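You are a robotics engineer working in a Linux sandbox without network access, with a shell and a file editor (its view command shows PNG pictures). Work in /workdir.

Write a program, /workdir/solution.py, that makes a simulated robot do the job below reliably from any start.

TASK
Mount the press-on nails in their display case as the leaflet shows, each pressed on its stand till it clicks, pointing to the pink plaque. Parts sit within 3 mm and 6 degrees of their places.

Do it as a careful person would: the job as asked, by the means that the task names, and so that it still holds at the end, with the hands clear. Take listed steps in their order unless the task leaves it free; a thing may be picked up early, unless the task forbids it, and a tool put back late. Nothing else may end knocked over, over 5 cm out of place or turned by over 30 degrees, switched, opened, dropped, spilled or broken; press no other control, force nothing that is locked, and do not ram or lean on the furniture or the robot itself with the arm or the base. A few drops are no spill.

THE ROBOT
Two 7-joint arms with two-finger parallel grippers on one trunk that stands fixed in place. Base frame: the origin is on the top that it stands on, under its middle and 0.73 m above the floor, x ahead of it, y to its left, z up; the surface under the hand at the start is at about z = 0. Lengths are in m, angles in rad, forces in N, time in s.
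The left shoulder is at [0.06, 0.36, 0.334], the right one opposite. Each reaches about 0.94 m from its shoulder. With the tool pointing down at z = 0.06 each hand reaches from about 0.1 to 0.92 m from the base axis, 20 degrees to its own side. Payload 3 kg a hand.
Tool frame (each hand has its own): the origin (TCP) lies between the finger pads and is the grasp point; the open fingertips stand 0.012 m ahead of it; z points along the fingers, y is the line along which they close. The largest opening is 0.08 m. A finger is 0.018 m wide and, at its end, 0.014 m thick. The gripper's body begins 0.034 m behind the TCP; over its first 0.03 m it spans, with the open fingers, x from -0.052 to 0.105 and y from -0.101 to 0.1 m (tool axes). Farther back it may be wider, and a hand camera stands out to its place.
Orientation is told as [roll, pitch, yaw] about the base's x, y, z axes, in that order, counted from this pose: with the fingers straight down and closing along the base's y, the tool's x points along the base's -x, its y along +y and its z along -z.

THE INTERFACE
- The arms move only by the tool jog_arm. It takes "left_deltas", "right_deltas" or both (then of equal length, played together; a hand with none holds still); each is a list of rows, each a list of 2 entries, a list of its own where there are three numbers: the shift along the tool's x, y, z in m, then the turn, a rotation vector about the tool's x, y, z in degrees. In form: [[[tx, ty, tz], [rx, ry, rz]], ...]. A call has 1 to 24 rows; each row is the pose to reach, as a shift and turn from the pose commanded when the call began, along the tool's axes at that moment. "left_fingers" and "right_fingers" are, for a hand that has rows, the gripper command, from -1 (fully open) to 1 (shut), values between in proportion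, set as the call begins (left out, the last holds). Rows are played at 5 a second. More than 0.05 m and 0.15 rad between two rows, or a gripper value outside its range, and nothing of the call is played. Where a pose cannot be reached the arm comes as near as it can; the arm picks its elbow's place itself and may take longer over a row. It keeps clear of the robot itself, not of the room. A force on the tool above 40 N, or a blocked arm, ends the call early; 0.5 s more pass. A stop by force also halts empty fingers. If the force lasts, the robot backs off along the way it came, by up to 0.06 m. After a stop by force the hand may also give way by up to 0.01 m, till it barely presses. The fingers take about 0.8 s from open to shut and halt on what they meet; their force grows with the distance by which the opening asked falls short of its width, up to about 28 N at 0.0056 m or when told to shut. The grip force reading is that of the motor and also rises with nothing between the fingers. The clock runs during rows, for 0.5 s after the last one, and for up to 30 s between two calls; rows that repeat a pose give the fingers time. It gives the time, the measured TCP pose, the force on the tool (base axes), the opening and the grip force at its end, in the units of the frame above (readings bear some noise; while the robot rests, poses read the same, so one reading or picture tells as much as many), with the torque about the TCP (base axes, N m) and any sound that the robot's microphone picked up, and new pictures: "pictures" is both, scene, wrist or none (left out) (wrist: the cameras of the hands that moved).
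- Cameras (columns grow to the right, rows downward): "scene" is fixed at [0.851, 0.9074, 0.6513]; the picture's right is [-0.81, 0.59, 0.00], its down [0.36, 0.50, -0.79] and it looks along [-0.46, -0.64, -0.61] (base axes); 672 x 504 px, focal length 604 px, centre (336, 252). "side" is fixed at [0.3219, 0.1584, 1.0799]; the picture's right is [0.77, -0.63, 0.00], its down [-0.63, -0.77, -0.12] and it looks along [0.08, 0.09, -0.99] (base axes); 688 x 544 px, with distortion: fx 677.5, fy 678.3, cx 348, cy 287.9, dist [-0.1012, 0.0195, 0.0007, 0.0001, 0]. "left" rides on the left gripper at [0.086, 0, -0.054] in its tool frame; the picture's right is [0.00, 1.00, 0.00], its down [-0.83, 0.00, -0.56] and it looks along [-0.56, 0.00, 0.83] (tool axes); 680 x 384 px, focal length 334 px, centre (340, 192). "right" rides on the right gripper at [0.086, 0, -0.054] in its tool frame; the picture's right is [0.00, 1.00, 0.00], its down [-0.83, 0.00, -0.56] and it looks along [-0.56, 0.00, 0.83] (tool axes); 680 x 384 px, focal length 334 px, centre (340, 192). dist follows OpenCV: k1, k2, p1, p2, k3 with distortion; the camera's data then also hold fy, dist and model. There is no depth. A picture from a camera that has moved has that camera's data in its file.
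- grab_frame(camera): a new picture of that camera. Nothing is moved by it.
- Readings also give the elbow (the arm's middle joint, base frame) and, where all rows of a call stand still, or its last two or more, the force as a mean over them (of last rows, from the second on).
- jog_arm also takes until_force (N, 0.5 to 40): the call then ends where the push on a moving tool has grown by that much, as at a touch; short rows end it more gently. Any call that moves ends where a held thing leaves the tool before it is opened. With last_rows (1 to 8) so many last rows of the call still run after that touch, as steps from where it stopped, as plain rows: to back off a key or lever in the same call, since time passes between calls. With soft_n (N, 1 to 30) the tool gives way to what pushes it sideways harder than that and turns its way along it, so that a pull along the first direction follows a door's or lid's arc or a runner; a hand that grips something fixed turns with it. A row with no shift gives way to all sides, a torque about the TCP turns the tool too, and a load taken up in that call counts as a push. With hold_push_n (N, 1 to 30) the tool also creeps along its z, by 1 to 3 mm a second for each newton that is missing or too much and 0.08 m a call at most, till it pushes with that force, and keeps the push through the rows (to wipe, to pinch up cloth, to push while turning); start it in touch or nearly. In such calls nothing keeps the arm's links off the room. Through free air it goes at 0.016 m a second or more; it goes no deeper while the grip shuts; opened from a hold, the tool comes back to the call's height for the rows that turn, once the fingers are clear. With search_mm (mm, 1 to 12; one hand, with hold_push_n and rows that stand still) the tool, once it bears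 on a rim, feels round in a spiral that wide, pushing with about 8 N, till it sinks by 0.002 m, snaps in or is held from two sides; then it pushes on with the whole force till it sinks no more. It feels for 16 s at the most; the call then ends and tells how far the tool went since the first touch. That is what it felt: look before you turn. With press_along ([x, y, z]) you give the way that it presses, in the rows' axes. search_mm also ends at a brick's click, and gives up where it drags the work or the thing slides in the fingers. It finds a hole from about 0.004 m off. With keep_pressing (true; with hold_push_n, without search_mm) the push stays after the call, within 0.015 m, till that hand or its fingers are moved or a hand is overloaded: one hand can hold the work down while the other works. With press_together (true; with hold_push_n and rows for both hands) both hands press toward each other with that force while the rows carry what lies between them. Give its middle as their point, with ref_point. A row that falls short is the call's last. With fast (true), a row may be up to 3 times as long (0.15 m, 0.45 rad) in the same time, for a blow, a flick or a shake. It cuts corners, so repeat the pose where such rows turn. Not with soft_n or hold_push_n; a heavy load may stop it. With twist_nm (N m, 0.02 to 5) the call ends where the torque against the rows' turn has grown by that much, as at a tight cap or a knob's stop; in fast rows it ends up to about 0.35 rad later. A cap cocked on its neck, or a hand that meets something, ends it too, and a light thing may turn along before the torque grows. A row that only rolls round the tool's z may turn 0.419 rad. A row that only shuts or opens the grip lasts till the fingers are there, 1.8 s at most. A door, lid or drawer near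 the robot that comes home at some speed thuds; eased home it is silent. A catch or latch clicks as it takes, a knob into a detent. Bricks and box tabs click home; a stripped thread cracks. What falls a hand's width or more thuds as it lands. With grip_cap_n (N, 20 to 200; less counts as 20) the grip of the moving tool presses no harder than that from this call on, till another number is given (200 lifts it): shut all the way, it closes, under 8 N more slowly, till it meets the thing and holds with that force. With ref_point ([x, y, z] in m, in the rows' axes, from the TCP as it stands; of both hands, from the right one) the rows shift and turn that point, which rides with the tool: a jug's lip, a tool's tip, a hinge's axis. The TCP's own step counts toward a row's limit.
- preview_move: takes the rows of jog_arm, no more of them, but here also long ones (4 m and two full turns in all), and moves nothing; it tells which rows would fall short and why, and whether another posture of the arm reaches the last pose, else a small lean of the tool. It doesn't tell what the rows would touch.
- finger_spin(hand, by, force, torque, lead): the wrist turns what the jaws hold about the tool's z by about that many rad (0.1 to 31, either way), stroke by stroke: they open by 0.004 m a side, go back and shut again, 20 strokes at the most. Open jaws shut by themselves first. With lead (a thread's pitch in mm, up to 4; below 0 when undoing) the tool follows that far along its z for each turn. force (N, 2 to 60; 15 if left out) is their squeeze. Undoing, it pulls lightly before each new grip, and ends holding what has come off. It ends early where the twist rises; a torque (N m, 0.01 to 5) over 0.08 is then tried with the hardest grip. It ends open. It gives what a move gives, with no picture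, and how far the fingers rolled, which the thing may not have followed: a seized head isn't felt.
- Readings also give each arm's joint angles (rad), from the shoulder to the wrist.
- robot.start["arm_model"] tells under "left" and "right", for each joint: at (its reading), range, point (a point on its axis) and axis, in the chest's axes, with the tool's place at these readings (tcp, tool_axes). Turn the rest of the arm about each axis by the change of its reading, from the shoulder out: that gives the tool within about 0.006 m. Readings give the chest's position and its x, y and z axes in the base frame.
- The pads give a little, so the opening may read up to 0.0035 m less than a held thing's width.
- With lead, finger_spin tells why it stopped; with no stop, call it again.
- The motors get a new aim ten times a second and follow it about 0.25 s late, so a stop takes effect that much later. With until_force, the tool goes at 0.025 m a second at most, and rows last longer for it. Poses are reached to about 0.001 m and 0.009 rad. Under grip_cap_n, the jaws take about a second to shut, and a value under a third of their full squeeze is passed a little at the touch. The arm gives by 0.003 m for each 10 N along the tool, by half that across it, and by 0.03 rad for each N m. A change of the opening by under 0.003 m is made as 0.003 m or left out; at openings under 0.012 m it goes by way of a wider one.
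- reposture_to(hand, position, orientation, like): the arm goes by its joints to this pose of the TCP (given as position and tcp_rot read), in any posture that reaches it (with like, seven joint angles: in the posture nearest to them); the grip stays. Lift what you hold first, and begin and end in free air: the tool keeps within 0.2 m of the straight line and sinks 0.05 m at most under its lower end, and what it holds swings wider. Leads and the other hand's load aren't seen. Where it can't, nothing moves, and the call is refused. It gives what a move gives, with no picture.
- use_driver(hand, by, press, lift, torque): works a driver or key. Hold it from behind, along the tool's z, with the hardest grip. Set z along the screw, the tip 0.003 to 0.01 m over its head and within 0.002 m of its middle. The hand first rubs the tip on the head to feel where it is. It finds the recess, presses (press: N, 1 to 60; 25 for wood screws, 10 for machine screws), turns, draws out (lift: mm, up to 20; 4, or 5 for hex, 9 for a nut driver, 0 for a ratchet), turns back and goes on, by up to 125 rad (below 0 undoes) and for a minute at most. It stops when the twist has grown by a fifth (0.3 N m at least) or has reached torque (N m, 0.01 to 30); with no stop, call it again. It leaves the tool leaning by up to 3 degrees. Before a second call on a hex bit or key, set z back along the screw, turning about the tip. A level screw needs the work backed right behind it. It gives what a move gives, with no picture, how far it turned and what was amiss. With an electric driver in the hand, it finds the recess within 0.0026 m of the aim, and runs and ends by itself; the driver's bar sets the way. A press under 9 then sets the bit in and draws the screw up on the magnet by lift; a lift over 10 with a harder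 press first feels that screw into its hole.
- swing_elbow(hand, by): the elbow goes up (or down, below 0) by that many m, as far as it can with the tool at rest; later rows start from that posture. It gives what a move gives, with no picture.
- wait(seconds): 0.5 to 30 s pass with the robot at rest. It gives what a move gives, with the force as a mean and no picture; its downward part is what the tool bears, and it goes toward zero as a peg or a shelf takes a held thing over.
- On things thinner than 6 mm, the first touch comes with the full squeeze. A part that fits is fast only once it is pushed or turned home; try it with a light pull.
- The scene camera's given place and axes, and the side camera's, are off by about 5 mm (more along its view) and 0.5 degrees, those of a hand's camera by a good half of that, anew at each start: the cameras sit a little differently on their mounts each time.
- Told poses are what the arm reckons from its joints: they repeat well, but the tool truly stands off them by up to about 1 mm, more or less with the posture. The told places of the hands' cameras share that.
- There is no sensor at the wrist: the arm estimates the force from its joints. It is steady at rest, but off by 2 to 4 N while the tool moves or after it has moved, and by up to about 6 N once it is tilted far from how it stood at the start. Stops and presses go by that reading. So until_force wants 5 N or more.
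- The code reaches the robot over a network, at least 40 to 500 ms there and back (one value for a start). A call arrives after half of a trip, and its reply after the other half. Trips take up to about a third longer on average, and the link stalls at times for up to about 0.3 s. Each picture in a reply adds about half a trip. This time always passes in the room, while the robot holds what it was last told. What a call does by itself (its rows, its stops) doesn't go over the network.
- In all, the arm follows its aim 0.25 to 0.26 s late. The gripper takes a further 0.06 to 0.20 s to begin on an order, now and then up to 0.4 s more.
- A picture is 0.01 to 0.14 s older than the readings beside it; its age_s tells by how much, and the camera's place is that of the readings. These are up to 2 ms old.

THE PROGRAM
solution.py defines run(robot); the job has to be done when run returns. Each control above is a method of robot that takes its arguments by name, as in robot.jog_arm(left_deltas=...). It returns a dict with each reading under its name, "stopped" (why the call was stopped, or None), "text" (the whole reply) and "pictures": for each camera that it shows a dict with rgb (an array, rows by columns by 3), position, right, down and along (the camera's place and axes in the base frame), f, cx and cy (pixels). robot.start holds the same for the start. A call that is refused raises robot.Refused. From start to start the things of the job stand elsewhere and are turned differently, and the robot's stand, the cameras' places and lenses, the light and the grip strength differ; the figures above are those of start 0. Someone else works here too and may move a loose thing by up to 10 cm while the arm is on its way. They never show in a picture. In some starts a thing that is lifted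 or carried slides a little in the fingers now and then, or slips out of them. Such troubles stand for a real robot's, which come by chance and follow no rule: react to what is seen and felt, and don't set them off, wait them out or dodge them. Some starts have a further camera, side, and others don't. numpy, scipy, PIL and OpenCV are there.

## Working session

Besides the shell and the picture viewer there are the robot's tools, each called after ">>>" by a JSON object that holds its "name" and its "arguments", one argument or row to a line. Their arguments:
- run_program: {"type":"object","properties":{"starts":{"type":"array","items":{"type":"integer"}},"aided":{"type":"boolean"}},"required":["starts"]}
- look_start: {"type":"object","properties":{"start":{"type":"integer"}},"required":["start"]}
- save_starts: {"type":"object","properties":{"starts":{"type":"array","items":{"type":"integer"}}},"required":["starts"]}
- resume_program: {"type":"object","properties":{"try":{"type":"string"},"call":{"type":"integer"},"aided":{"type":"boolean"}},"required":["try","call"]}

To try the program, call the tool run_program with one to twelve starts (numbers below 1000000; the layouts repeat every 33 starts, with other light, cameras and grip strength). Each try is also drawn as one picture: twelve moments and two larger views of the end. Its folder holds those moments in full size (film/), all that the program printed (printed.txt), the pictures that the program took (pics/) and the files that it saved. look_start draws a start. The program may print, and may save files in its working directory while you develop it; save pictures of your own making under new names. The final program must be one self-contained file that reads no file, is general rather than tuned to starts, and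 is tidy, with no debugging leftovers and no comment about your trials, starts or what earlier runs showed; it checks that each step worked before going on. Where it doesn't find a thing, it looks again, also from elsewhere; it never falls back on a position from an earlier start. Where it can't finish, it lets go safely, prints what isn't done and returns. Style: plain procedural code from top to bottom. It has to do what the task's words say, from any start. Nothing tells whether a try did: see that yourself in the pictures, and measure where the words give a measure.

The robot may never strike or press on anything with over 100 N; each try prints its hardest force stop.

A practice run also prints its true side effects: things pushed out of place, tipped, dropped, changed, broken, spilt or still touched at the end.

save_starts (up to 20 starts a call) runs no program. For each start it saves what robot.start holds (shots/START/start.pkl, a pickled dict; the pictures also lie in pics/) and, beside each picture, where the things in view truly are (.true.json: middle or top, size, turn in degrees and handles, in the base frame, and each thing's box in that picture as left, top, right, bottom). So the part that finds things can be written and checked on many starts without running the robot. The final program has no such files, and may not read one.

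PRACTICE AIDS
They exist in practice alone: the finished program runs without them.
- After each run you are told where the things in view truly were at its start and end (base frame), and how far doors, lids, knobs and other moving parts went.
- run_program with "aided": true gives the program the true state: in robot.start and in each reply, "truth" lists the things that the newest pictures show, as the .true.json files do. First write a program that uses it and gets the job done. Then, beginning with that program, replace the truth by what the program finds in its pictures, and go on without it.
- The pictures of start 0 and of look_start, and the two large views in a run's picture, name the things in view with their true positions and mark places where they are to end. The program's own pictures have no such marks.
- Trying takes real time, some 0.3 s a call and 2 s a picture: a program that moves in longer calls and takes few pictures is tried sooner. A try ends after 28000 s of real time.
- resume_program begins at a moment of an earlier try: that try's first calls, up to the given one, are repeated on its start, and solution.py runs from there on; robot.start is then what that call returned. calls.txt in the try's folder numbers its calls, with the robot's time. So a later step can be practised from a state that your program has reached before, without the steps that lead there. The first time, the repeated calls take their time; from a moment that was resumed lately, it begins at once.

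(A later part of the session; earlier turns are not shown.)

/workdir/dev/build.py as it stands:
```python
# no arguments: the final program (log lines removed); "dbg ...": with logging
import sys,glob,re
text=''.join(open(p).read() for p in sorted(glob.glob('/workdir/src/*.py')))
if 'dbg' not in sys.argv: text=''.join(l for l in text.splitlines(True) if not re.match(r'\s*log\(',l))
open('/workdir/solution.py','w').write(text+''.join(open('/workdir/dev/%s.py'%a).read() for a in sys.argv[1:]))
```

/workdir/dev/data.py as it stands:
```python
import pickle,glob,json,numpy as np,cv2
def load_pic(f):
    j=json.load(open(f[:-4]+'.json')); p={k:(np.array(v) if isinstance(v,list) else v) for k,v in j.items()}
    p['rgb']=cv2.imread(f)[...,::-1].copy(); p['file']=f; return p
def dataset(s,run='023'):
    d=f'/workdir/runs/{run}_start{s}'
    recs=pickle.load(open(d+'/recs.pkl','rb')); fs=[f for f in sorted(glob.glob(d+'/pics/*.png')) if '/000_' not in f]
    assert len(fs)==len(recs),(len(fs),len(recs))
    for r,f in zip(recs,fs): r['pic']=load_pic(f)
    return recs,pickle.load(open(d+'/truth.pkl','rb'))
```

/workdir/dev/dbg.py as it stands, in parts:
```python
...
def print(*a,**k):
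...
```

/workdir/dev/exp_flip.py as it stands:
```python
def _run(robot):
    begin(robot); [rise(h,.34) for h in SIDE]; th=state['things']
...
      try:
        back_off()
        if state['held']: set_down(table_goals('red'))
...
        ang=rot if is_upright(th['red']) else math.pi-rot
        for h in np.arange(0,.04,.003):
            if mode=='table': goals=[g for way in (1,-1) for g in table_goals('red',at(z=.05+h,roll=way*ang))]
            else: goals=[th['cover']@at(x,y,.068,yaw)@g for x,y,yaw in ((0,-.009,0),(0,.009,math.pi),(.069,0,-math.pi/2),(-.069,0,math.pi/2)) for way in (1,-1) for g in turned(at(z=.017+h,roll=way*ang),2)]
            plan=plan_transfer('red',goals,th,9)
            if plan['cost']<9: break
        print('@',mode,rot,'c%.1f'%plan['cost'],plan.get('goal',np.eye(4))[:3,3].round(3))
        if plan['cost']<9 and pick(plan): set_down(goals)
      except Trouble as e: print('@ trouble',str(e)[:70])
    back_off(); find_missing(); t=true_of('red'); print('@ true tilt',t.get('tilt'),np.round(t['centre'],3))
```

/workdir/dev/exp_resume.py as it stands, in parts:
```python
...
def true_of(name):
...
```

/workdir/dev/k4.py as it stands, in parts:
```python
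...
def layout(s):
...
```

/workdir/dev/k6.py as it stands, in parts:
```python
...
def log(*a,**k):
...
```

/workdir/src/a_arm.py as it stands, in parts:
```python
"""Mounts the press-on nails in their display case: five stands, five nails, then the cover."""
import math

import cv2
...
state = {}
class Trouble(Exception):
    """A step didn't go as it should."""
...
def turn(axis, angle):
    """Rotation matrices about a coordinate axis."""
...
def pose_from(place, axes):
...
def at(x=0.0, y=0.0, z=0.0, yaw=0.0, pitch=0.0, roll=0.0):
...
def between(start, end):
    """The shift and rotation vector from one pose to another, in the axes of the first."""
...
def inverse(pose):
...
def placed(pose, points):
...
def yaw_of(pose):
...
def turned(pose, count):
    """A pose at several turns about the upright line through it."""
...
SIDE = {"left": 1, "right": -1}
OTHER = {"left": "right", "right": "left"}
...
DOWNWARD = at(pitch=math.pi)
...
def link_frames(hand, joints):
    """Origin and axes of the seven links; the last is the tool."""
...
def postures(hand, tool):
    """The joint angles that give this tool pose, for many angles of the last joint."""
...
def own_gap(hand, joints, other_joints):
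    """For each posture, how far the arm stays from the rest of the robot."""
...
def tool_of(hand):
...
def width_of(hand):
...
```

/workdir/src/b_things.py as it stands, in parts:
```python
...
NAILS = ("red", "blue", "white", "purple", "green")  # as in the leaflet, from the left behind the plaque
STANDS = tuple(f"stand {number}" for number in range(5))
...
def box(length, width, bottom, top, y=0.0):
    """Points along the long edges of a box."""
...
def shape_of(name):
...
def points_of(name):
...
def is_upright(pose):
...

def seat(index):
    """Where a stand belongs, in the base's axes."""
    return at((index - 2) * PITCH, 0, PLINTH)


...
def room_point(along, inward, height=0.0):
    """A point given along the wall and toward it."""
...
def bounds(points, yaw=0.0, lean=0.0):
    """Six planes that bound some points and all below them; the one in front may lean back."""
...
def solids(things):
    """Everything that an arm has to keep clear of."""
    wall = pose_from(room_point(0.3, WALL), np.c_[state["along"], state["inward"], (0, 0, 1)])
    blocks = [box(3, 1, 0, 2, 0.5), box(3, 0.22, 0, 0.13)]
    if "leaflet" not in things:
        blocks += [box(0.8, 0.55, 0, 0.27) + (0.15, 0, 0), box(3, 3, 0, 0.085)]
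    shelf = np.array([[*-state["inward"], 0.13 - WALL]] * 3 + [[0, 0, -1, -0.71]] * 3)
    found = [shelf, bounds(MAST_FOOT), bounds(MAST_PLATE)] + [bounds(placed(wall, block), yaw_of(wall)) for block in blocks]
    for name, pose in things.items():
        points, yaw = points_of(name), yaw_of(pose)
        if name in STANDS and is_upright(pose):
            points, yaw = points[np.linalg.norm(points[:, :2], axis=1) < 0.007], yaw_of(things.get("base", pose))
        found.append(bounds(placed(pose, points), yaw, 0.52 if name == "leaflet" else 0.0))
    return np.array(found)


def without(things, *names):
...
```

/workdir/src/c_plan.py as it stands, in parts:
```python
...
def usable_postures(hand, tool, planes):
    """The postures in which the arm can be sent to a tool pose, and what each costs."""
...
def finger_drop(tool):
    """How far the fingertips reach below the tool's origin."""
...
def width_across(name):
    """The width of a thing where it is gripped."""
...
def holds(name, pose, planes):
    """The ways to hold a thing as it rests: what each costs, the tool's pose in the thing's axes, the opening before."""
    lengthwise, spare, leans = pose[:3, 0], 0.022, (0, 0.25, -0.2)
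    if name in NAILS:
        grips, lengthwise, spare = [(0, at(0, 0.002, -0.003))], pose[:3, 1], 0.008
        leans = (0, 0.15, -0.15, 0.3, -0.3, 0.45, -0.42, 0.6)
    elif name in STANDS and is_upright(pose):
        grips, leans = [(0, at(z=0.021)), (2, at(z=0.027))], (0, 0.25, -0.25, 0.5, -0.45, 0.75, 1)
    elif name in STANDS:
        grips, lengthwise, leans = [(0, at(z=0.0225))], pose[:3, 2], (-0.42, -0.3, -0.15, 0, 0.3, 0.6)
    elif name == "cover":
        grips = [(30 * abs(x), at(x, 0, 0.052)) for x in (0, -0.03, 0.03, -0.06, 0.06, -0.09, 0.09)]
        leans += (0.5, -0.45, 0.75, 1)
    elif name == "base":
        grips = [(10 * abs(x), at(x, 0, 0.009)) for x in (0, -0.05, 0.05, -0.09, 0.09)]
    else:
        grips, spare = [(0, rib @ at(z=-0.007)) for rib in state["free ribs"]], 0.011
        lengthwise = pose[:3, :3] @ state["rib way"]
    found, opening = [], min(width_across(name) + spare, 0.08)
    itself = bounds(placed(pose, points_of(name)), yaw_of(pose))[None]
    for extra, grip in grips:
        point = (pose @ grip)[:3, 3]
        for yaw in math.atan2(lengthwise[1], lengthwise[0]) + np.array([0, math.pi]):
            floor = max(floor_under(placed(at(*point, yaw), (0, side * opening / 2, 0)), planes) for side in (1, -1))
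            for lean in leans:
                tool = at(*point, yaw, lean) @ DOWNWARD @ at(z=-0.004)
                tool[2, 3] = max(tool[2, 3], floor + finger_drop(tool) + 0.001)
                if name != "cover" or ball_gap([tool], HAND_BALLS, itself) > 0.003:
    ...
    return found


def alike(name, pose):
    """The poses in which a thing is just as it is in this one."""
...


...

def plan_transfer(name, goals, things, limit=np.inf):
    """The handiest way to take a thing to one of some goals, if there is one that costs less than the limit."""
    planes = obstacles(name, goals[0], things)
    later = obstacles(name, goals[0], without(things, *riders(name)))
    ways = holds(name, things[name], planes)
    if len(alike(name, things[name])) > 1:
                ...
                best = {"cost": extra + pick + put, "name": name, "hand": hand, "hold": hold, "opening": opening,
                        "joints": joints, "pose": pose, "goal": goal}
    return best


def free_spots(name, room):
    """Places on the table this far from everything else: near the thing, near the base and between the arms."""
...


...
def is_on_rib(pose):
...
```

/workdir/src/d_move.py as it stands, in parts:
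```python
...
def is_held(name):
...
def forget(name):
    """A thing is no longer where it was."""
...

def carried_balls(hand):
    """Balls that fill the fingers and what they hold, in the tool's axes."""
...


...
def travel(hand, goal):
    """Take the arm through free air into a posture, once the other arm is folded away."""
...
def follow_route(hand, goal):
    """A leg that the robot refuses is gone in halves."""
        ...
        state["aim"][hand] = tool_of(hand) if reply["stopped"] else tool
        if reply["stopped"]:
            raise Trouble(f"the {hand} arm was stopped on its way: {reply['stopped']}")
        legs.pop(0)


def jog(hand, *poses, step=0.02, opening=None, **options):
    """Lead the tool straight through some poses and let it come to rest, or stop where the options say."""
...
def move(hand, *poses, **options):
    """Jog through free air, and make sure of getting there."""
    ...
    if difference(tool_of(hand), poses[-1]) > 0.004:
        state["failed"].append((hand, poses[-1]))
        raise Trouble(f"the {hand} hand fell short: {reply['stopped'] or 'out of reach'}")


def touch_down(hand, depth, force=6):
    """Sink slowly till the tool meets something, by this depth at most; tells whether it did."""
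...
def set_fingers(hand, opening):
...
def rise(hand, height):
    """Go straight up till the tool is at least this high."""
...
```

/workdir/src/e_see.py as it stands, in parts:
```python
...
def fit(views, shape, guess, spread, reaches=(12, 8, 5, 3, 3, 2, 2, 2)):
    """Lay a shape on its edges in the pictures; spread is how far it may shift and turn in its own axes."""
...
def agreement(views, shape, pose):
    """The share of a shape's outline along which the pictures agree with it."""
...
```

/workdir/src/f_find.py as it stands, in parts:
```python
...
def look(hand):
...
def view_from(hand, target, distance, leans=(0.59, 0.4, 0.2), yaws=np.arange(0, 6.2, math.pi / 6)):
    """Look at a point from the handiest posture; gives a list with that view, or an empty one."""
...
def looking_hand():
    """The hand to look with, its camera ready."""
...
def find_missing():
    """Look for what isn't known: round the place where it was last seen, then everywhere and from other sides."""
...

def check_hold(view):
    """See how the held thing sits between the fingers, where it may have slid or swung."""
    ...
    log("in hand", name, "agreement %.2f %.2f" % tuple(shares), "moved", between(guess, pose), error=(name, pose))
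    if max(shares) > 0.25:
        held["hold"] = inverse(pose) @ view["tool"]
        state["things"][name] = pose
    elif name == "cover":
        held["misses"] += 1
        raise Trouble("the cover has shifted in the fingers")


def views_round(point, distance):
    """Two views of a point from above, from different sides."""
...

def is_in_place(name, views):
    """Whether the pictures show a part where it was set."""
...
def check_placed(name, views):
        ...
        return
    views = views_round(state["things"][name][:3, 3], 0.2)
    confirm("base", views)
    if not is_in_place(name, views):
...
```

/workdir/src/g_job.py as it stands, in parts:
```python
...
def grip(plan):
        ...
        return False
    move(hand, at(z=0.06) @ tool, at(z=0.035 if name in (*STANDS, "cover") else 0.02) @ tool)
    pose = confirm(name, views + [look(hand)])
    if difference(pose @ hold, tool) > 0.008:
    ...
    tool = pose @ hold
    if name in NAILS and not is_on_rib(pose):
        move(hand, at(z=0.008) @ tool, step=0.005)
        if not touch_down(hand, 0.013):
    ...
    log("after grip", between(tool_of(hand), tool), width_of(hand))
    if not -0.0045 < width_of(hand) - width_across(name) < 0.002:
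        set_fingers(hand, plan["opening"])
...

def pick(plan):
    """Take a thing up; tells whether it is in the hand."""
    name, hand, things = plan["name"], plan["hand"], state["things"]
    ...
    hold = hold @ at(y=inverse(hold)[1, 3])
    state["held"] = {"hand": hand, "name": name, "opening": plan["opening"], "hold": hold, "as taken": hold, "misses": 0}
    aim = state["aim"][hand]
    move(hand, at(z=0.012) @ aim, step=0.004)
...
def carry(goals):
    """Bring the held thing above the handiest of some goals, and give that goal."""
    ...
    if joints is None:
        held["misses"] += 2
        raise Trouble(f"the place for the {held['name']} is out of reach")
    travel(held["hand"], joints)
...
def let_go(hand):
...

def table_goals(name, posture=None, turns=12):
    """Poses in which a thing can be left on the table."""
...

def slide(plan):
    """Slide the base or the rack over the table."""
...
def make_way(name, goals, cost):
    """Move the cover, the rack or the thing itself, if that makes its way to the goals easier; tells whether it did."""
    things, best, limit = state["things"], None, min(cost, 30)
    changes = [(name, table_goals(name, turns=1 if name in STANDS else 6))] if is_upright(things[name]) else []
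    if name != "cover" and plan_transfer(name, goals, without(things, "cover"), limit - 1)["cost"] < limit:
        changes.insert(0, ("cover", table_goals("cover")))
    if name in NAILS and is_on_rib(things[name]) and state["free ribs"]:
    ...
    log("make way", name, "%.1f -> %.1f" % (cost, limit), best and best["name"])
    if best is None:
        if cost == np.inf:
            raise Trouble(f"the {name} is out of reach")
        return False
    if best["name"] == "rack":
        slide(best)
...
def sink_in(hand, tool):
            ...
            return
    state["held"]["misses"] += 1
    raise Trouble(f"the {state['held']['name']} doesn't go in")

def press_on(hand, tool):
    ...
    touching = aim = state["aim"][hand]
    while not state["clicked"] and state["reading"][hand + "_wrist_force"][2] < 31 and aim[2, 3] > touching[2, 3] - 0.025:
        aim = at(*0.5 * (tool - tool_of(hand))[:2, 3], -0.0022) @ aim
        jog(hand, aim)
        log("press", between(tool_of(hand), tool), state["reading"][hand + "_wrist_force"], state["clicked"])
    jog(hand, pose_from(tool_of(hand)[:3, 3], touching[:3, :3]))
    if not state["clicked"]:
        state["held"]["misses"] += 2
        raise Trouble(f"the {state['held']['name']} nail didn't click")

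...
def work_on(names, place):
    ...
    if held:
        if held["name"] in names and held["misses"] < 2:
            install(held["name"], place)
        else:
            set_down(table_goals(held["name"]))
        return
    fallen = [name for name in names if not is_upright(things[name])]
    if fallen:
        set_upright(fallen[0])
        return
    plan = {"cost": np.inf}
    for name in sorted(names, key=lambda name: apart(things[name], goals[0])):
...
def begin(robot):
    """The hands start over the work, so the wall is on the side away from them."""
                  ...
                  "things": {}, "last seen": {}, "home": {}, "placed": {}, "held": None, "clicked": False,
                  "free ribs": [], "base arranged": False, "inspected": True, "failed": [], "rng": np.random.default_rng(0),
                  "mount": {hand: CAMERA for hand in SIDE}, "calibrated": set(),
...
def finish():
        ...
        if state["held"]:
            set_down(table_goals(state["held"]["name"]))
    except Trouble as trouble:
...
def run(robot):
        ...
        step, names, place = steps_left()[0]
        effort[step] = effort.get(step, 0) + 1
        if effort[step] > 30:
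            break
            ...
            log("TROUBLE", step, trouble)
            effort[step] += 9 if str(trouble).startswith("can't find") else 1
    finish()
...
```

```bash
cd /workdir && cp -r src old/src_ctx6
python3 - <<'E'
import re
def sub(f,a,b,n=1):
    s=open(f).read(); assert s.count(a)>=1,(f,a); open(f,'w').write(s.replace(a,b,n))
# ---- things
sub('src/b_things.py','''        found.append(bounds(placed(pose, points), yaw, 0.52 if name == "leaflet" else 0.0))
''','''        found.append(bounds(placed(pose, points), yaw, 0.52 if name == "leaflet" else 0.0))
    for rib in state["free ribs"] if "rack" in things else []:
        found.append(bounds(placed(things["rack"] @ rib, box(0.004, 0.03, 0, 0)), yaw_of(things["rack"] @ rib)))
''')
sub('src/b_things.py','''def seat(index):''','''def grounded(name, pose):
    """A thing in the posture that it has in this pose, at the origin and touching the table."""
    return pose_from((0, 0, -(points_of(name) @ pose[2, :3]).min()), pose[:3, :3])


def seat(index):''')
# ---- plan
sub('src/c_plan.py','''        leans = (0, 0.15, -0.15, 0.3, -0.3, 0.45, -0.42, 0.6)
''','''        leans = (0, 0.15, -0.15, 0.3, -0.3) + (0.45, -0.42, 0.6) * bool(is_upright(pose))
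''')
sub('src/c_plan.py','''        grips, lengthwise, leans = [(0, at(z=0.0225))], pose[:3, 2], (-0.42, -0.3, -0.15, 0, 0.3, 0.6)
''','''        grips, lengthwise, spare = [(0, at(z=0.0225))], pose[:3, 2], 0.012
        leans = (-0.42, -0.3, -0.15, 0, 0.3, 0.6)
''')
sub('src/c_plan.py','''            for lean in leans:
                tool = at(*point, yaw, lean)''','''            for lean in leans if floor < point[2] + 0.002 else ():
                tool = at(*point, yaw, lean)''')
sub('src/c_plan.py','''def alike(name, pose):''','''def rough_holds(name, pose, planes):
    """The ways to get hold of a small thing anyhow, from any side, to take it out of a tight spot."""
    points, found = placed(pose, points_of(name)), []
    for yaw in yaw_of(pose) + np.arange(0, 6.2, math.pi / 6):
        own = points @ turn(2, yaw)
        middle, width = (own.min(0) + own.max(0)) / 2, np.ptp(own[:, 1])
        for shift in (0, 0.006, -0.006):
            for lean in (0, 0.3, -0.3, 0.6):
                tool = at(yaw=yaw) @ at(middle[0] + shift, middle[1], pitch=lean) @ DOWNWARD @ at(z=-0.008)
                tool[2, 3] = own[:, 2].min() + finger_drop(tool) + 0.002
                found.append((3 * abs(lean) + 200 * abs(shift) + 2 * abs(math.sin(2 * (yaw - yaw_of(pose)))),
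                              inverse(pose) @ tool, width + 0.007))
    return found


def alike(name, pose):''')
sub('src/c_plan.py','def plan_transfer(name, goals, things, limit=np.inf):','def plan_transfer(name, goals, things, limit=np.inf, rough=False):')
sub('src/c_plan.py','ways = holds(name, things[name], planes)','ways = (rough_holds if rough else holds)(name, things[name], planes)')
sub('src/c_plan.py','''"joints": joints, "pose": pose, "goal": goal}''','''"joints": joints, "pose": pose, "goal": goal, "rough": rough}''')
sub('src/c_plan.py','''def free_spots(name, room):''','''def plan_meeting(hand, name, hold):
    """Where the two hands can face each other, with a nail's hollow side toward the hand that holds it.

    Gives that hand's posture, the other's posture a little way off, and the other's hold on the nail's ends."""
    planes, other, options = solids(without(state["things"], name)), OTHER[hand], []
    for x, z, slant in ((x, z, slant) for x in (0.3, 0.42) for z in (0.18, 0.3) for slant in (0, 0.5, -0.5)):
        for spin in np.arange(0, 6.2, math.pi / 4):
            nail = at(x, 0, z, slant, roll=SIDE[hand] * math.pi / 2) @ at(yaw=spin)
            giving, giving_cost = usable_postures(hand, nail @ hold, planes)
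            for ends in turned(at(z=0.007, yaw=math.pi / 2) @ DOWNWARD, 2) if len(giving) else ():
                waiting, waiting_cost = usable_postures(other, nail @ ends @ at(z=-0.09), planes)
                taking_cost = usable_postures(other, nail @ ends, planes)[1]
                if len(waiting) and len(taking_cost):
                    options.append((giving_cost.min() + waiting_cost.min() + taking_cost.min() + 5 * z,
                                    giving[giving_cost.argmin()], waiting[waiting_cost.argmin()], ends))
    if not options:
        raise Trouble("the hands can't meet")
    log("meeting cost %.1f" % min(option[0] for option in options))
    return min(options, key=lambda option: option[0])[1:]


def free_spots(name, room):''')
# ---- move
sub('src/d_move.py','''def carried_balls(hand):''','''def bumped():
    """Something was in the way, so the cover, the one tall thing that is loose, may have been moved."""
    if not is_held("cover") and "cover" not in state["placed"]:
        forget("cover")


def carried_balls(hand):''')
sub('src/d_move.py','''        if reply["stopped"]:
            raise Trouble(f"the {hand} arm was stopped''','''        if reply["stopped"]:
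            bumped()
            raise Trouble(f"the {hand} arm was stopped''')
sub('src/d_move.py','''        state["failed"].append((hand, poses[-1]))
''','''        state["failed"].append((hand, poses[-1]))
        if reply["stopped"]:
            bumped()
''')
# ---- find
sub('src/f_find.py','''    if max(shares) > 0.25:
        held["hold"]''','''    if name in NAILS and state["askew"].count(name) < 2 and sits_askew(name, view, guess, max(shares)):
        state["askew"].append(name)
        held["tries"] = 0
        raise Trouble(f"the {name} nail sits askew in the fingers")
    if max(shares) > 0.25:
        held["hold"]''')
sub('src/f_find.py','''        held["misses"] += 1
        raise Trouble("the cover has shifted''','''        raise Trouble("the cover has shifted''')
sub('src/f_find.py','''def check_hold(view):''','''def sits_askew(name, view, guess, level_share):
    """Whether the held nail fits the picture far better when it is tilted."""
    for pitch, roll in ((0, 0), (0.3, 0), (-0.3, 0), (0, 0.3), (0, -0.3)):
        pose = fit([view], shape_of(name), guess @ at(pitch=pitch, roll=roll), [0.0003, 0.001, 0.001, 0.15, 0.15, 0.05],
                   (10, 6, 4, 3, 2, 2, 2))
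        if (agreement([view], shape_of(name), pose) > max(level_share + 0.14, 0.45)
                and np.linalg.norm(between(guess, pose)[3:5]) > 0.15):
            return True
    return False


def check_hold(view):''')
sub('src/f_find.py','''def is_in_place(name, views):''','''def views_across(point, distance):
    """Slanting views of a point over the base from its front and its back, in which the nails stand out against the table."""
    hand, yaw = looking_hand(), yaw_of(state["things"]["base"])
    views = [view for side in (1, -1) for view in
             view_from(hand, point, distance, (-0.2, 0, 0.2), yaw + side * math.pi / 2 + np.array([0, 0.4, -0.4, 0.8, -0.8]))]
    return views or views_round(point, distance)


def is_in_place(name, views):''')
sub('src/f_find.py','''    views = views_round(state["things"][name][:3, 3], 0.2)
''','''    views = (views_across if name in NAILS else views_round)(state["things"][name][:3, 3], 0.2)
''')
# ---- job
f='src/g_job.py'
sub(f,'''else 0.02) @ tool)
    pose = confirm''','''else 0.02) @ tool, until_force=12)
    pose = confirm''')
sub(f,'''    if name in NAILS and not is_on_rib(pose):
        move(hand, at(z=0.008) @ tool, step=0.005)''','''    if plan["rough"] or name in NAILS and not is_on_rib(pose):
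        move(hand, at(z=0.008) @ tool, step=0.005, until_force=12)''')
sub(f,'''    if not -0.0045 < width_of(hand) - width_across(name) < 0.002:''','''    if width_of(hand) < 0.003 if plan["rough"] else not -0.0045 < width_of(hand) - width_across(name) < 0.002:''')
sub(f,'''def pick(plan):
    """Take a thing up; tells whether it is in the hand."""''','''def pick(plan, tries=0):
    """Take a thing up, for so many tries at its place in the base; tells whether it is in the hand."""''')
sub(f,'''"hold": hold, "as taken": hold, "misses": 0}''','''"hold": hold, "as taken": hold,
                     "rest": things[name], "tries": tries}''')
sub(f,'''        held["misses"] += 2
        raise Trouble(f"the place for''','''        held["tries"] = 0
        raise Trouble(f"the place for''')
s=open(f).read()
a=s.index('def table_goals'); b=s.index('def slide(plan)')
s=s[:a]+'''def table_goals(name, posture, turns=12):
    """Poses in which a thing can be left on the table in some posture."""
    return [goal for spot in free_spots(name, 0.14 if name == "cover" else 0.07)
            for goal in turned(spot @ grounded(name, posture), turns)]


def set_down(goals=None):
    """Leave the held thing on the table, as it was taken if no goals are given, and look at it anew."""
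    held = state["held"]
    hand, name = held["hand"], held["name"]
    goal = carry(goals or table_goals(name, held["rest"]))
    move(hand, at(z=0.025) @ goal @ held["hold"], until_force=12)
    touch_down(hand, 0.032)
    state["things"][name] = goal
    state["held"] = None
    forget(name)
    let_go(hand)


def hand_over():
    """Pass the held nail to the other hand, which takes it from its top side."""
    held = state["held"]
    hand, other, name = held["hand"], OTHER[held["hand"]], held["name"]
    giving, waiting, ends = plan_meeting(hand, name, held["hold"])
    set_fingers(other, 0.042)
    travel(hand, giving)
    follow_route(other, waiting)
    check_hold(look(hand))
    tool = state["things"][name] @ ends
    try:
        move(other, tool @ at(z=-0.03), tool, step=0.01, until_force=12)
        set_fingers(other, 0)
        log("hand over", between(tool_of(other), tool), width_of(other))
        if not 0.022 < width_of(other) < 0.032:
            raise Trouble(f"the {other} hand didn't get the {name} nail")
        state["held"] = dict(held, hand=other, hold=ends, opening=0.042, rest=np.eye(4))
    finally:
        empty = OTHER[state["held"]["hand"]] if state["held"] else other
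        set_fingers(empty, width_of(empty) + 0.012)
        jog(empty, state["aim"][empty] @ at(z=-0.09))


def set_upright(name):
    """Turn a fallen nail over between the hands, or raise a fallen stand so far that it tips onto its foot when let go."""
    goals = table_goals(name, at(pitch=0.42) if name in STANDS else state["things"][name])
    plan = plan_transfer(name, goals, state["things"])
    if (plan["cost"] > 9 and make_way(name, goals, plan["cost"])) or not pick(plan):
        return
    if name in NAILS:
        hand_over()
    set_down(goals if name in STANDS else None)


'''+s[b:]
open(f,'w').write(s)
sub(f,'''    changes = [(name, table_goals(name, turns=1 if name in STANDS else 6))] if is_upright(things[name]) else []
''','''    changes = [(name, table_goals(name, things[name], 1 if len(alike(name, things[name])) > 2 else 6))]
''')
sub(f,'''table_goals("cover")))''','''table_goals("cover", things["cover"])))''')
sub(f,'''    if best is None:
        if cost == np.inf:
            raise Trouble(f"the {name} is out of reach")
        return False
''','''    if best is None and cost < np.inf:
        return False
    if best is None and name != "cover" and len(alike(name, things[name])) == 1 and not is_on_rib(things[name]):
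        best = plan_transfer(name, table_goals(name, things[name]), things, rough=True)
    if best is None or best["cost"] == np.inf:
        raise Trouble(f"the {name} is out of reach")
''')
sub(f,'''    state["held"]["misses"] += 1
''','''    state["held"]["tries"] -= 1
''')
sub(f,'''    while not state["clicked"] and state["reading"][hand + "_wrist_force"][2] < 31 and aim[2, 3] > touching[2, 3] - 0.025:
        aim = at(*0.5 * (tool - tool_of(hand))[:2, 3], -0.0022) @ aim
        jog(hand, aim)
        log("press", between(tool_of(hand), tool), state["reading"][hand + "_wrist_force"], state["clicked"])
''','''    width = width_of(hand)
    while not state["clicked"] and state["reading"][hand + "_wrist_force"][2] < 31 and aim[2, 3] > touching[2, 3] - 0.025:
        aim = at(*0.5 * (tool - tool_of(hand))[:2, 3], -0.0022) @ aim
        stopped = jog(hand, aim)["stopped"]
        log("press", between(tool_of(hand), tool), state["reading"][hand + "_wrist_force"], state["clicked"])
        if stopped or abs(width_of(hand) - width) > 0.001:
            break
''')
sub(f,'''        state["held"]["misses"] += 2
''','''        state["held"]["tries"] = 0
''')
sub(f,'''held["misses"] < 2:''','''held["tries"] > 0:''')
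sub(f,'''            set_down(table_goals(held["name"]))
        return
    fallen = [name for name in names if not is_upright(things[name])]
    if fallen:
        set_upright(fallen[0])
        return
''','''            set_down()
        return
    fallen = [name for name in names if not is_upright(things[name])]
    names = [name for name in names if name not in fallen]
    if fallen and (not names or state["setbacks"] < 3):
        set_upright(fallen[0])
        return
''')
sub(f,'''    pick(plan)


def back_off''','''    pick(plan, 3)


def back_off''')
sub(f,'''set_down(table_goals(state["held"]["name"]))''','''set_down()''')
sub(f,'''"free ribs": [], "base arranged"''','''"askew": [], "setbacks": 0, "free ribs": [], "base arranged"''')
sub(f,'''        effort[step] = effort.get(step, 0) + 1
''','''        if step not in effort:
            state["setbacks"] = 0
        effort[step] = effort.get(step, 0) + 1
''')
sub(f,'''            effort[step] += 9''','''            state["setbacks"] += 1
            if state["held"]:
                state["held"]["tries"] -= 1
            effort[step] += 9''')
sub(f,'if effort[step] > 30:','if effort[step] > 40:')
E
grep -n misses src/*.py | grep -v e_see | head; cat dev/exp_flip.py; cat dev/exp_resume.py; cat dev/k6.py
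```

```text
def _run(robot):
    begin(robot); [rise(h,.34) for h in SIDE]; th=state['things']
    for mode,rot in [('table',2.0)]*4+[('table',1.9)]*4+[('cover',2.0)]*6:
      try:
        back_off()
        if state['held']: set_down(table_goals('red'))
        find_missing(); t=true_of('red'); print('@ z %.3f up %.0f true'%(th['red'][2,3],th['red'][2,2]),t.get('tilt'),np.round(t['centre'],3),end=' ')
        ang=rot if is_upright(th['red']) else math.pi-rot
        for h in np.arange(0,.04,.003):
            if mode=='table': goals=[g for way in (1,-1) for g in table_goals('red',at(z=.05+h,roll=way*ang))]
            else: goals=[th['cover']@at(x,y,.068,yaw)@g for x,y,yaw in ((0,-.009,0),(0,.009,math.pi),(.069,0,-math.pi/2),(-.069,0,math.pi/2)) for way in (1,-1) for g in turned(at(z=.017+h,roll=way*ang),2)]
            plan=plan_transfer('red',goals,th,9)
            if plan['cost']<9: break
        print('@',mode,rot,'c%.1f'%plan['cost'],plan.get('goal',np.eye(4))[:3,3].round(3))
        if plan['cost']<9 and pick(plan): set_down(goals)
      except Trouble as e: print('@ trouble',str(e)[:70])
    back_off(); find_missing(); t=true_of('red'); print('@ true tilt',t.get('tilt'),np.round(t['centre'],3))

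def restore(robot,run,k):
    """state as at picture k of an earlier run"""
    begin(robot); r=pickle.load(open('/workdir/runs/%s/views.pkl'%run,'rb'))[k-1]
    state.update({'calibrated':{'left','right'},'base arranged':True,'home':dict(r['things'])})
    state.update({x:r[x] for x in r if x not in ('n','hand','reading','truth','aim')})
    side=SIDE[state['near']]; state.update(along=np.array([1,side,0])/2**.5,inward=np.array([1,-side,0])/2**.5)
def true_of(name):
    return [t for t in state['robot'].truth if short(t)==name][0]
# offline: walk through the job with the planner only
from k4 import *
def log(*a,**k):
    if a[0].startswith(('make way','base ')): out.append('<'+' '.join(str(x) for x in a)+'>')
def slide(plan):
    state['things'].update(moved_to(plan['name'],plan['goal'])); out.append('SLIDE %s %s%.1f'%(plan['name'],plan['hand'][0],plan['cost']))
def pick(plan):
    n=plan['name']; th=state['things']; out.append('%s%s%.1f'%(n[0].upper(),plan['hand'][0],plan['cost']))
    if n in NAILS and is_on_rib(th[n]): rib=inverse(th['rack'])@th[n]; state['free ribs'].append(rib); state['rib way']=rib[:3,1]
    state['held']=dict(plan,misses=0); return True
def set_down(goals): h=state['held']; state['things'][h['name']]=h['goal']; state['held']=None; out.append('down')
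def install(name,place): state['placed'][name]=place; state['held']=None; note('base',state['things']['base'])
look=check_hold=lambda *a:None
import off
for k in 'log slide pick set_down install look check_hold'.split(): setattr(off,k,globals()[k])
if __name__=='__main__':
  for s in map(int,sys.argv[1:]):
    th=layout(s); state['things']=th; state['home']=dict(th); out=[]; t0=time.time(); arrange_base()
    try:
        for _ in range(40):
            if not steps_left(): break
            work_on(*steps_left()[0][1:])
    except Trouble as e: out.append('!!! '+str(e))
    print(s,state['near'][0],*out,'%.0fs'%(time.time()-t0),flush=True)
```

```bash
cd /workdir && cat > dev/exp_hand.py <<'E'

def _run(robot):
    begin(robot); [rise(h,.34) for h in SIDE]; th=state['things']; real=check_hold
    order=[NAILS[(i+int(abs(robot.start['left_position'][0])*1e4))%5] for i in range(5)][:3]
    for n in order:
      stage=0
      for _ in range(9):
        try:
            back_off()
            if state['held']: set_down()
            find_missing(); t=true_of(n)
            if stage==0 and is_upright(th[n]):
                plan=plan_transfer(n,table_goals(n,th[n]),th)
                if plan['cost']>12: print('@',n,'skip'); break
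                if pick(plan):
                    h=state['held']; h['hold']=at(pitch=math.pi)@h['hold']; globals()['check_hold']=lambda v:None
                    try: hand_over()
                    finally: globals()['check_hold']=real
                    set_down(); stage=1
            elif not is_upright(th[n]):
                print('@',n,'over, true',t.get('tilt'),end=' '); stage=1; set_upright(n)
            else:
                print('@',n,'up, true',t.get('tilt')); break
        except Trouble as e: print('@ trouble',str(e)[:70]); log('TROUBLE',e)
E
python3 dev/build.py dbg exp_resume exp_hand && cd dev && cat > h4.py <<'E'
from k4 import *
import off
def log(*a,**k): print(*a)
off.log=log
for s in (0,4,9,15,26):
    th=layout(s); state['things']=th
    for hand in SIDE:
        for yaw in (math.pi/2,-math.pi/2):
            t=time.time(); hold=at(pitch=math.pi)@at(z=.008,yaw=yaw,pitch=0)@DOWNWARD
            g,w,e=plan_meeting(hand,'red',hold); print(s,state['near'],hand,g,w,pose_from(*link_frames(hand,g)[6])[:3,3],'gap %.3f'%own_gap(hand,g[None],w)[0],'%.1fs'%(time.time()-t))
E
python3 h4.py 2>&1 | paste - - | cut -c1-220 | head -20
```

```text
Traceback (most recent call last):	  File "/workdir/dev/h4.py", line 10, in <module>
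  File "/workdir/src/c_plan.py", line 177, in plan_meeting	    raise Trouble("the hands can't meet")
off.Trouble: the hands can't meet	
```

```bash
cd /workdir/dev && cat > h5.py <<'E'
from k4 import *
th=layout(0); state['things']=th; planes=solids(th); print(state['near'])
for hand in SIDE:
  for x in (.3,.42,.55):
    for z in (.18,.3):
      for back in (0,.09):
        row=[]
        for spin in np.arange(0,6.2,math.pi/4):
            tool=at(x,0,z,0,roll=SIDE[hand]*math.pi/2)@at(yaw=spin)@at(z=-back)
            j=postures(hand,tool); u,c=usable_postures(hand,tool,planes); u2,c2=usable_postures(hand,tool,solids({'leaflet':at(5,5)}))
            row.append('%3d/%4.1f/%4.1f'%(len(j),c.min(initial=99),c2.min(initial=99)))
        print(hand[0],x,z,back,*row)
E
python3 h5.py
```

```text
left
l 0.3 0.18 0  88/ 0.9/ 0.9  78/ 0.9/ 0.9  92/ 0.8/ 0.8  96/ 0.9/ 0.9  98/ 0.9/ 0.9 100/ 0.8/ 0.8  86/ 0.8/ 0.8  78/ 1.2/ 1.2
l 0.3 0.18 0.09 105/ 1.2/ 1.2  91/ 1.2/ 1.2 124/ 1.2/ 1.2 100/99.0/99.0 113/ 1.2/ 1.2 124/ 1.3/ 1.3 120/ 1.2/ 1.2 104/ 1.2/ 1.2
l 0.3 0.3 0 139/ 1.0/ 1.0 132/ 1.0/ 1.0 144/ 1.0/ 1.0 158/ 1.0/ 1.0 141/ 1.0/ 1.0 156/ 1.0/ 1.0 133/ 1.0/ 1.0 132/ 1.2/ 1.2
l 0.3 0.3 0.09  70/ 1.0/ 1.0  68/ 1.0/ 1.0  72/ 1.0/ 1.0  54/ 1.2/ 1.2  42/ 1.0/ 1.0  68/ 1.0/ 1.0  64/ 1.0/ 1.0  72/ 1.0/ 1.0
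l 0.42 0.18 0  60/ 0.6/ 0.6  86/ 0.7/ 0.7  90/ 0.6/ 0.6  80/ 0.6/ 0.6  84/ 0.6/ 0.6  90/ 0.7/ 0.7  92/ 0.6/ 0.6  80/ 1.1/ 1.1
l 0.42 0.18 0.09  53/ 0.8/ 0.6  87/ 0.4/ 0.4 102/ 0.4/ 0.4  96/ 0.4/ 0.4  83/ 0.6/ 0.4 100/ 0.4/ 0.4  98/99.0/ 0.4  94/ 0.4/ 0.4
l 0.42 0.3 0 132/ 1.1/ 1.1 152/ 0.6/ 0.6 161/ 0.6/ 0.6 168/ 0.6/ 0.6 156/ 0.6/ 0.6 171/ 0.6/ 0.6 172/ 0.6/ 0.6 176/ 0.7/ 0.7
l 0.42 0.3 0.09  72/ 0.8/ 0.8  89/ 0.5/ 0.5 118/ 0.4/ 0.4 114/ 0.4/ 0.4  93/ 0.4/ 0.4 112/ 0.4/ 0.4 118/ 0.4/ 0.4 114/ 0.4/ 0.4
l 0.55 0.18 0  12/99.0/99.0  60/99.0/ 0.4  57/99.0/ 0.4  56/ 0.8/ 0.4  60/99.0/ 0.4  57/99.0/ 0.4  56/99.0/ 0.4  58/99.0/ 0.4
l 0.55 0.18 0.09  14/99.0/99.0  60/ 0.4/ 0.4  63/ 0.4/ 0.4  60/ 0.4/ 0.4  62/ 0.4/ 0.4  61/ 0.4/ 0.4  63/ 0.4/ 0.4  62/ 0.4/ 0.4
l 0.55 0.3 0  36/99.0/99.0  55/ 0.5/ 0.5  75/ 0.6/ 0.6  75/ 0.6/ 0.6  75/ 0.6/ 0.6  75/ 0.6/ 0.6  75/ 0.6/ 0.6  75/ 0.6/ 0.6
l 0.55 0.3 0.09  36/99.0/99.0  51/ 0.5/ 0.5  68/ 0.5/ 0.5  70/ 0.5/ 0.5  70/ 0.5/ 0.5  71/ 0.5/ 0.5  70/ 0.5/ 0.5  70/ 0.6/ 0.6
r 0.3 0.18 0  88/ 0.9/ 0.9  78/ 1.6/ 1.6  86/ 0.8/ 0.8 100/ 0.8/ 0.8  98/ 0.9/ 0.9  96/ 0.9/ 0.9  92/ 0.8/ 0.8  78/ 0.9/ 0.9
r 0.3 0.18 0.09 105/99.0/99.0 104/99.0/99.0 120/99.0/99.0 124/99.0/99.0 113/99.0/99.0 100/99.0/99.0 124/99.0/99.0  91/99.0/99.0
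r 0.3 0.3 0 139/ 1.3/ 1.3 132/99.0/99.0 133/ 1.2/ 1.2 156/ 1.2/ 1.2 141/ 1.4/ 1.4 158/ 1.2/ 1.2 144/ 1.2/ 1.2 132/ 1.3/ 1.3
r 0.3 0.3 0.09  70/99.0/99.0  72/99.0/99.0  64/99.0/99.0  68/99.0/99.0  42/99.0/99.0  54/99.0/99.0  72/99.0/99.0  68/99.0/99.0
r 0.42 0.18 0  60/99.0/99.0  80/99.0/99.0  92/99.0/99.0  90/99.0/99.0  84/99.0/99.0  80/99.0/99.0  90/99.0/99.0  86/99.0/99.0
r 0.42 0.18 0.09  53/99.0/99.0  94/99.0/99.0  98/99.0/99.0 100/99.0/99.0  83/99.0/99.0  96/99.0/99.0 102/99.0/99.0  87/99.0/99.0
r 0.42 0.3 0 132/99.0/99.0 176/ 1.0/ 1.0 172/ 1.0/ 1.0 171/ 1.0/ 1.0 156/ 0.9/ 0.9 168/ 1.0/ 1.0 161/ 1.0/ 1.0 152/ 0.9/ 0.9
r 0.42 0.3 0.09  72/99.0/99.0 114/99.0/99.0 118/99.0/99.0 112/99.0/99.0  93/99.0/99.0 114/99.0/99.0 118/99.0/99.0  89/99.0/99.0
r 0.55 0.18 0  12/99.0/99.0  58/99.0/99.0  56/99.0/99.0  57/99.0/99.0  60/99.0/99.0  56/99.0/99.0  57/99.0/99.0  60/99.0/99.0
r 0.55 0.18 0.09  14/99.0/99.0  62/99.0/99.0  63/99.0/99.0  61/99.0/99.0  62/99.0/99.0  60/99.0/99.0  63/99.0/99.0  60/99.0/99.0
r 0.55 0.3 0  36/99.0/99.0  75/99.0/99.0  75/99.0/99.0  75/99.0/99.0  75/99.0/99.0  75/99.0/99.0  75/99.0/99.0  55/99.0/99.0
r 0.55 0.3 0.09  36/99.0/99.0  70/99.0/99.0  70/99.0/99.0  71/99.0/99.0  70/99.0/99.0  70/99.0/99.0  68/99.0/99.0  51/99.0/99.0
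```

```bash
cd /workdir && python3 - <<'E'
def sub(f,a,b,n=1):
    s=open(f).read(); assert s.count(a)>=1,(f,a); open(f,'w').write(s.replace(a,b,n))
sub('src/c_plan.py','''    for x, z, slant in ((x, z, slant) for x in (0.3, 0.42) for z in (0.18, 0.3) for slant in (0, 0.5, -0.5)):
        for spin in np.arange(0, 6.2, math.pi / 4):
            nail = at(x, 0, z, slant, roll=SIDE[hand] * math.pi / 2) @ at(yaw=spin)
''','''    for along, height, slant in itertools.product((0.36, 0.48), (0.17, 0.28), (0, 0.4, 0.8)):
        for spin in np.arange(0, 6.2, math.pi / 4):
            nail = (at(*room_point(along, 0.08, height), -SIDE[state["near"]] * slant, roll=SIDE[hand] * math.pi / 2)
                    @ at(yaw=spin))
''')
sub('src/c_plan.py','+ 5 * z,','+ 5 * height,')
sub('src/a_arm.py','import math\n','import itertools\nimport math\n')
E
cd dev; python3 h4.py 2>&1 | paste - - | cut -c1-220 | head -20
```

```text
meeting cost 2.7	0 left left [-0.47  0.31  0.05  2.59  1.16  1.65 -2.92] [0.77 0.51 0.06 2.21 2.34 1.24 0.28] [0.4  0.29 0.17] gap 0.153 0.8s
meeting cost 2.7	0 left left [-0.47  0.31  0.05  2.59  1.16  1.65 -2.92] [0.77 0.51 0.06 2.21 2.34 1.24 0.28] [0.4  0.29 0.17] gap 0.153 0.7s
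meeting cost 1.8	0 left right [ 1.3   0.42  0.    2.38 -2.58  1.28 -0.97] [-0.17  0.5   0.03  2.21  0.67  1.9  -0.52] [0.31 0.19 0.17] gap 0.082 0.7s
meeting cost 1.8	0 left right [ 1.3   0.42  0.    2.38 -2.58  1.28 -0.97] [-0.17  0.5   0.03  2.21  0.67  1.9  -0.52] [0.31 0.19 0.17] gap 0.082 0.7s
meeting cost 2.7	4 left left [-0.47  0.31  0.05  2.59  1.16  1.65 -2.92] [0.77 0.51 0.06 2.21 2.34 1.24 0.28] [0.4  0.29 0.17] gap 0.153 0.8s
meeting cost 2.7	4 left left [-0.47  0.31  0.05  2.59  1.16  1.65 -2.92] [0.77 0.51 0.06 2.21 2.34 1.24 0.28] [0.4  0.29 0.17] gap 0.153 0.7s
meeting cost 1.8	4 left right [ 1.3   0.42  0.    2.38 -2.58  1.28 -0.97] [-0.17  0.5   0.03  2.21  0.67  1.9  -0.52] [0.31 0.19 0.17] gap 0.082 0.7s
meeting cost 1.8	4 left right [ 1.3   0.42  0.    2.38 -2.58  1.28 -0.97] [-0.17  0.5   0.03  2.21  0.67  1.9  -0.52] [0.31 0.19 0.17] gap 0.082 0.8s
meeting cost 1.8	9 right left [ 1.3   0.42  0.    2.38 -2.58  1.28 -0.97] [-0.17  0.5   0.03  2.21  0.67  1.9  -0.52] [ 0.31 -0.19  0.17] gap 0.082 0.7s
meeting cost 1.8	9 right left [ 1.3   0.42  0.    2.38 -2.58  1.28 -0.97] [-0.17  0.5   0.03  2.21  0.67  1.9  -0.52] [ 0.31 -0.19  0.17] gap 0.082 0.7s
meeting cost 2.7	9 right right [-0.47  0.31  0.05  2.59  1.16  1.65 -2.92] [0.77 0.51 0.06 2.21 2.34 1.24 0.28] [ 0.4  -0.29  0.17] gap 0.153 0.7s
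meeting cost 2.7	9 right right [-0.47  0.31  0.05  2.59  1.16  1.65 -2.92] [0.77 0.51 0.06 2.21 2.34 1.24 0.28] [ 0.4  -0.29  0.17] gap 0.153 0.7s
meeting cost 1.8	15 right left [ 1.3   0.42  0.    2.38 -2.58  1.28 -0.97] [-0.17  0.5   0.03  2.21  0.67  1.9  -0.52] [ 0.31 -0.19  0.17] gap 0.082 0.6s
meeting cost 1.8	15 right left [ 1.3   0.42  0.    2.38 -2.58  1.28 -0.97] [-0.17  0.5   0.03  2.21  0.67  1.9  -0.52] [ 0.31 -0.19  0.17] gap 0.082 0.7s
meeting cost 2.7	15 right right [-0.47  0.31  0.05  2.59  1.16  1.65 -2.92] [0.77 0.51 0.06 2.21 2.34 1.24 0.28] [ 0.4  -0.29  0.17] gap 0.153 0.7s
meeting cost 2.7	15 right right [-0.47  0.31  0.05  2.59  1.16  1.65 -2.92] [0.77 0.51 0.06 2.21 2.34 1.24 0.28] [ 0.4  -0.29  0.17] gap 0.153 0.7s
meeting cost 1.8	26 right left [ 1.3   0.42  0.    2.38 -2.58  1.28 -0.97] [-0.17  0.5   0.03  2.21  0.67  1.9  -0.52] [ 0.31 -0.19  0.17] gap 0.082 0.6s
meeting cost 1.8	26 right left [ 1.3   0.42  0.    2.38 -2.58  1.28 -0.97] [-0.17  0.5   0.03  2.21  0.67  1.9  -0.52] [ 0.31 -0.19  0.17] gap 0.082 0.6s
meeting cost 2.7	26 right right [-0.4   0.31 -0.01  2.59  1.17  1.67 -0.57] [ 0.72  0.51  0.11  2.2   2.33  1.23 -0.52] [ 0.4  -0.29  0.17] gap 0.153 0.7s
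meeting cost 2.7	26 right right [-0.4   0.31 -0.01  2.59  1.17  1.67 -0.57] [ 0.72  0.51  0.11  2.2   2.33  1.23 -0.52] [ 0.4  -0.29  0.17] gap 0.153 0.7s
```

```bash
cd /workdir && python3 dev/build.py dbg exp_resume exp_hand && python3 -c "import solution"
```

```text
(no output)
```

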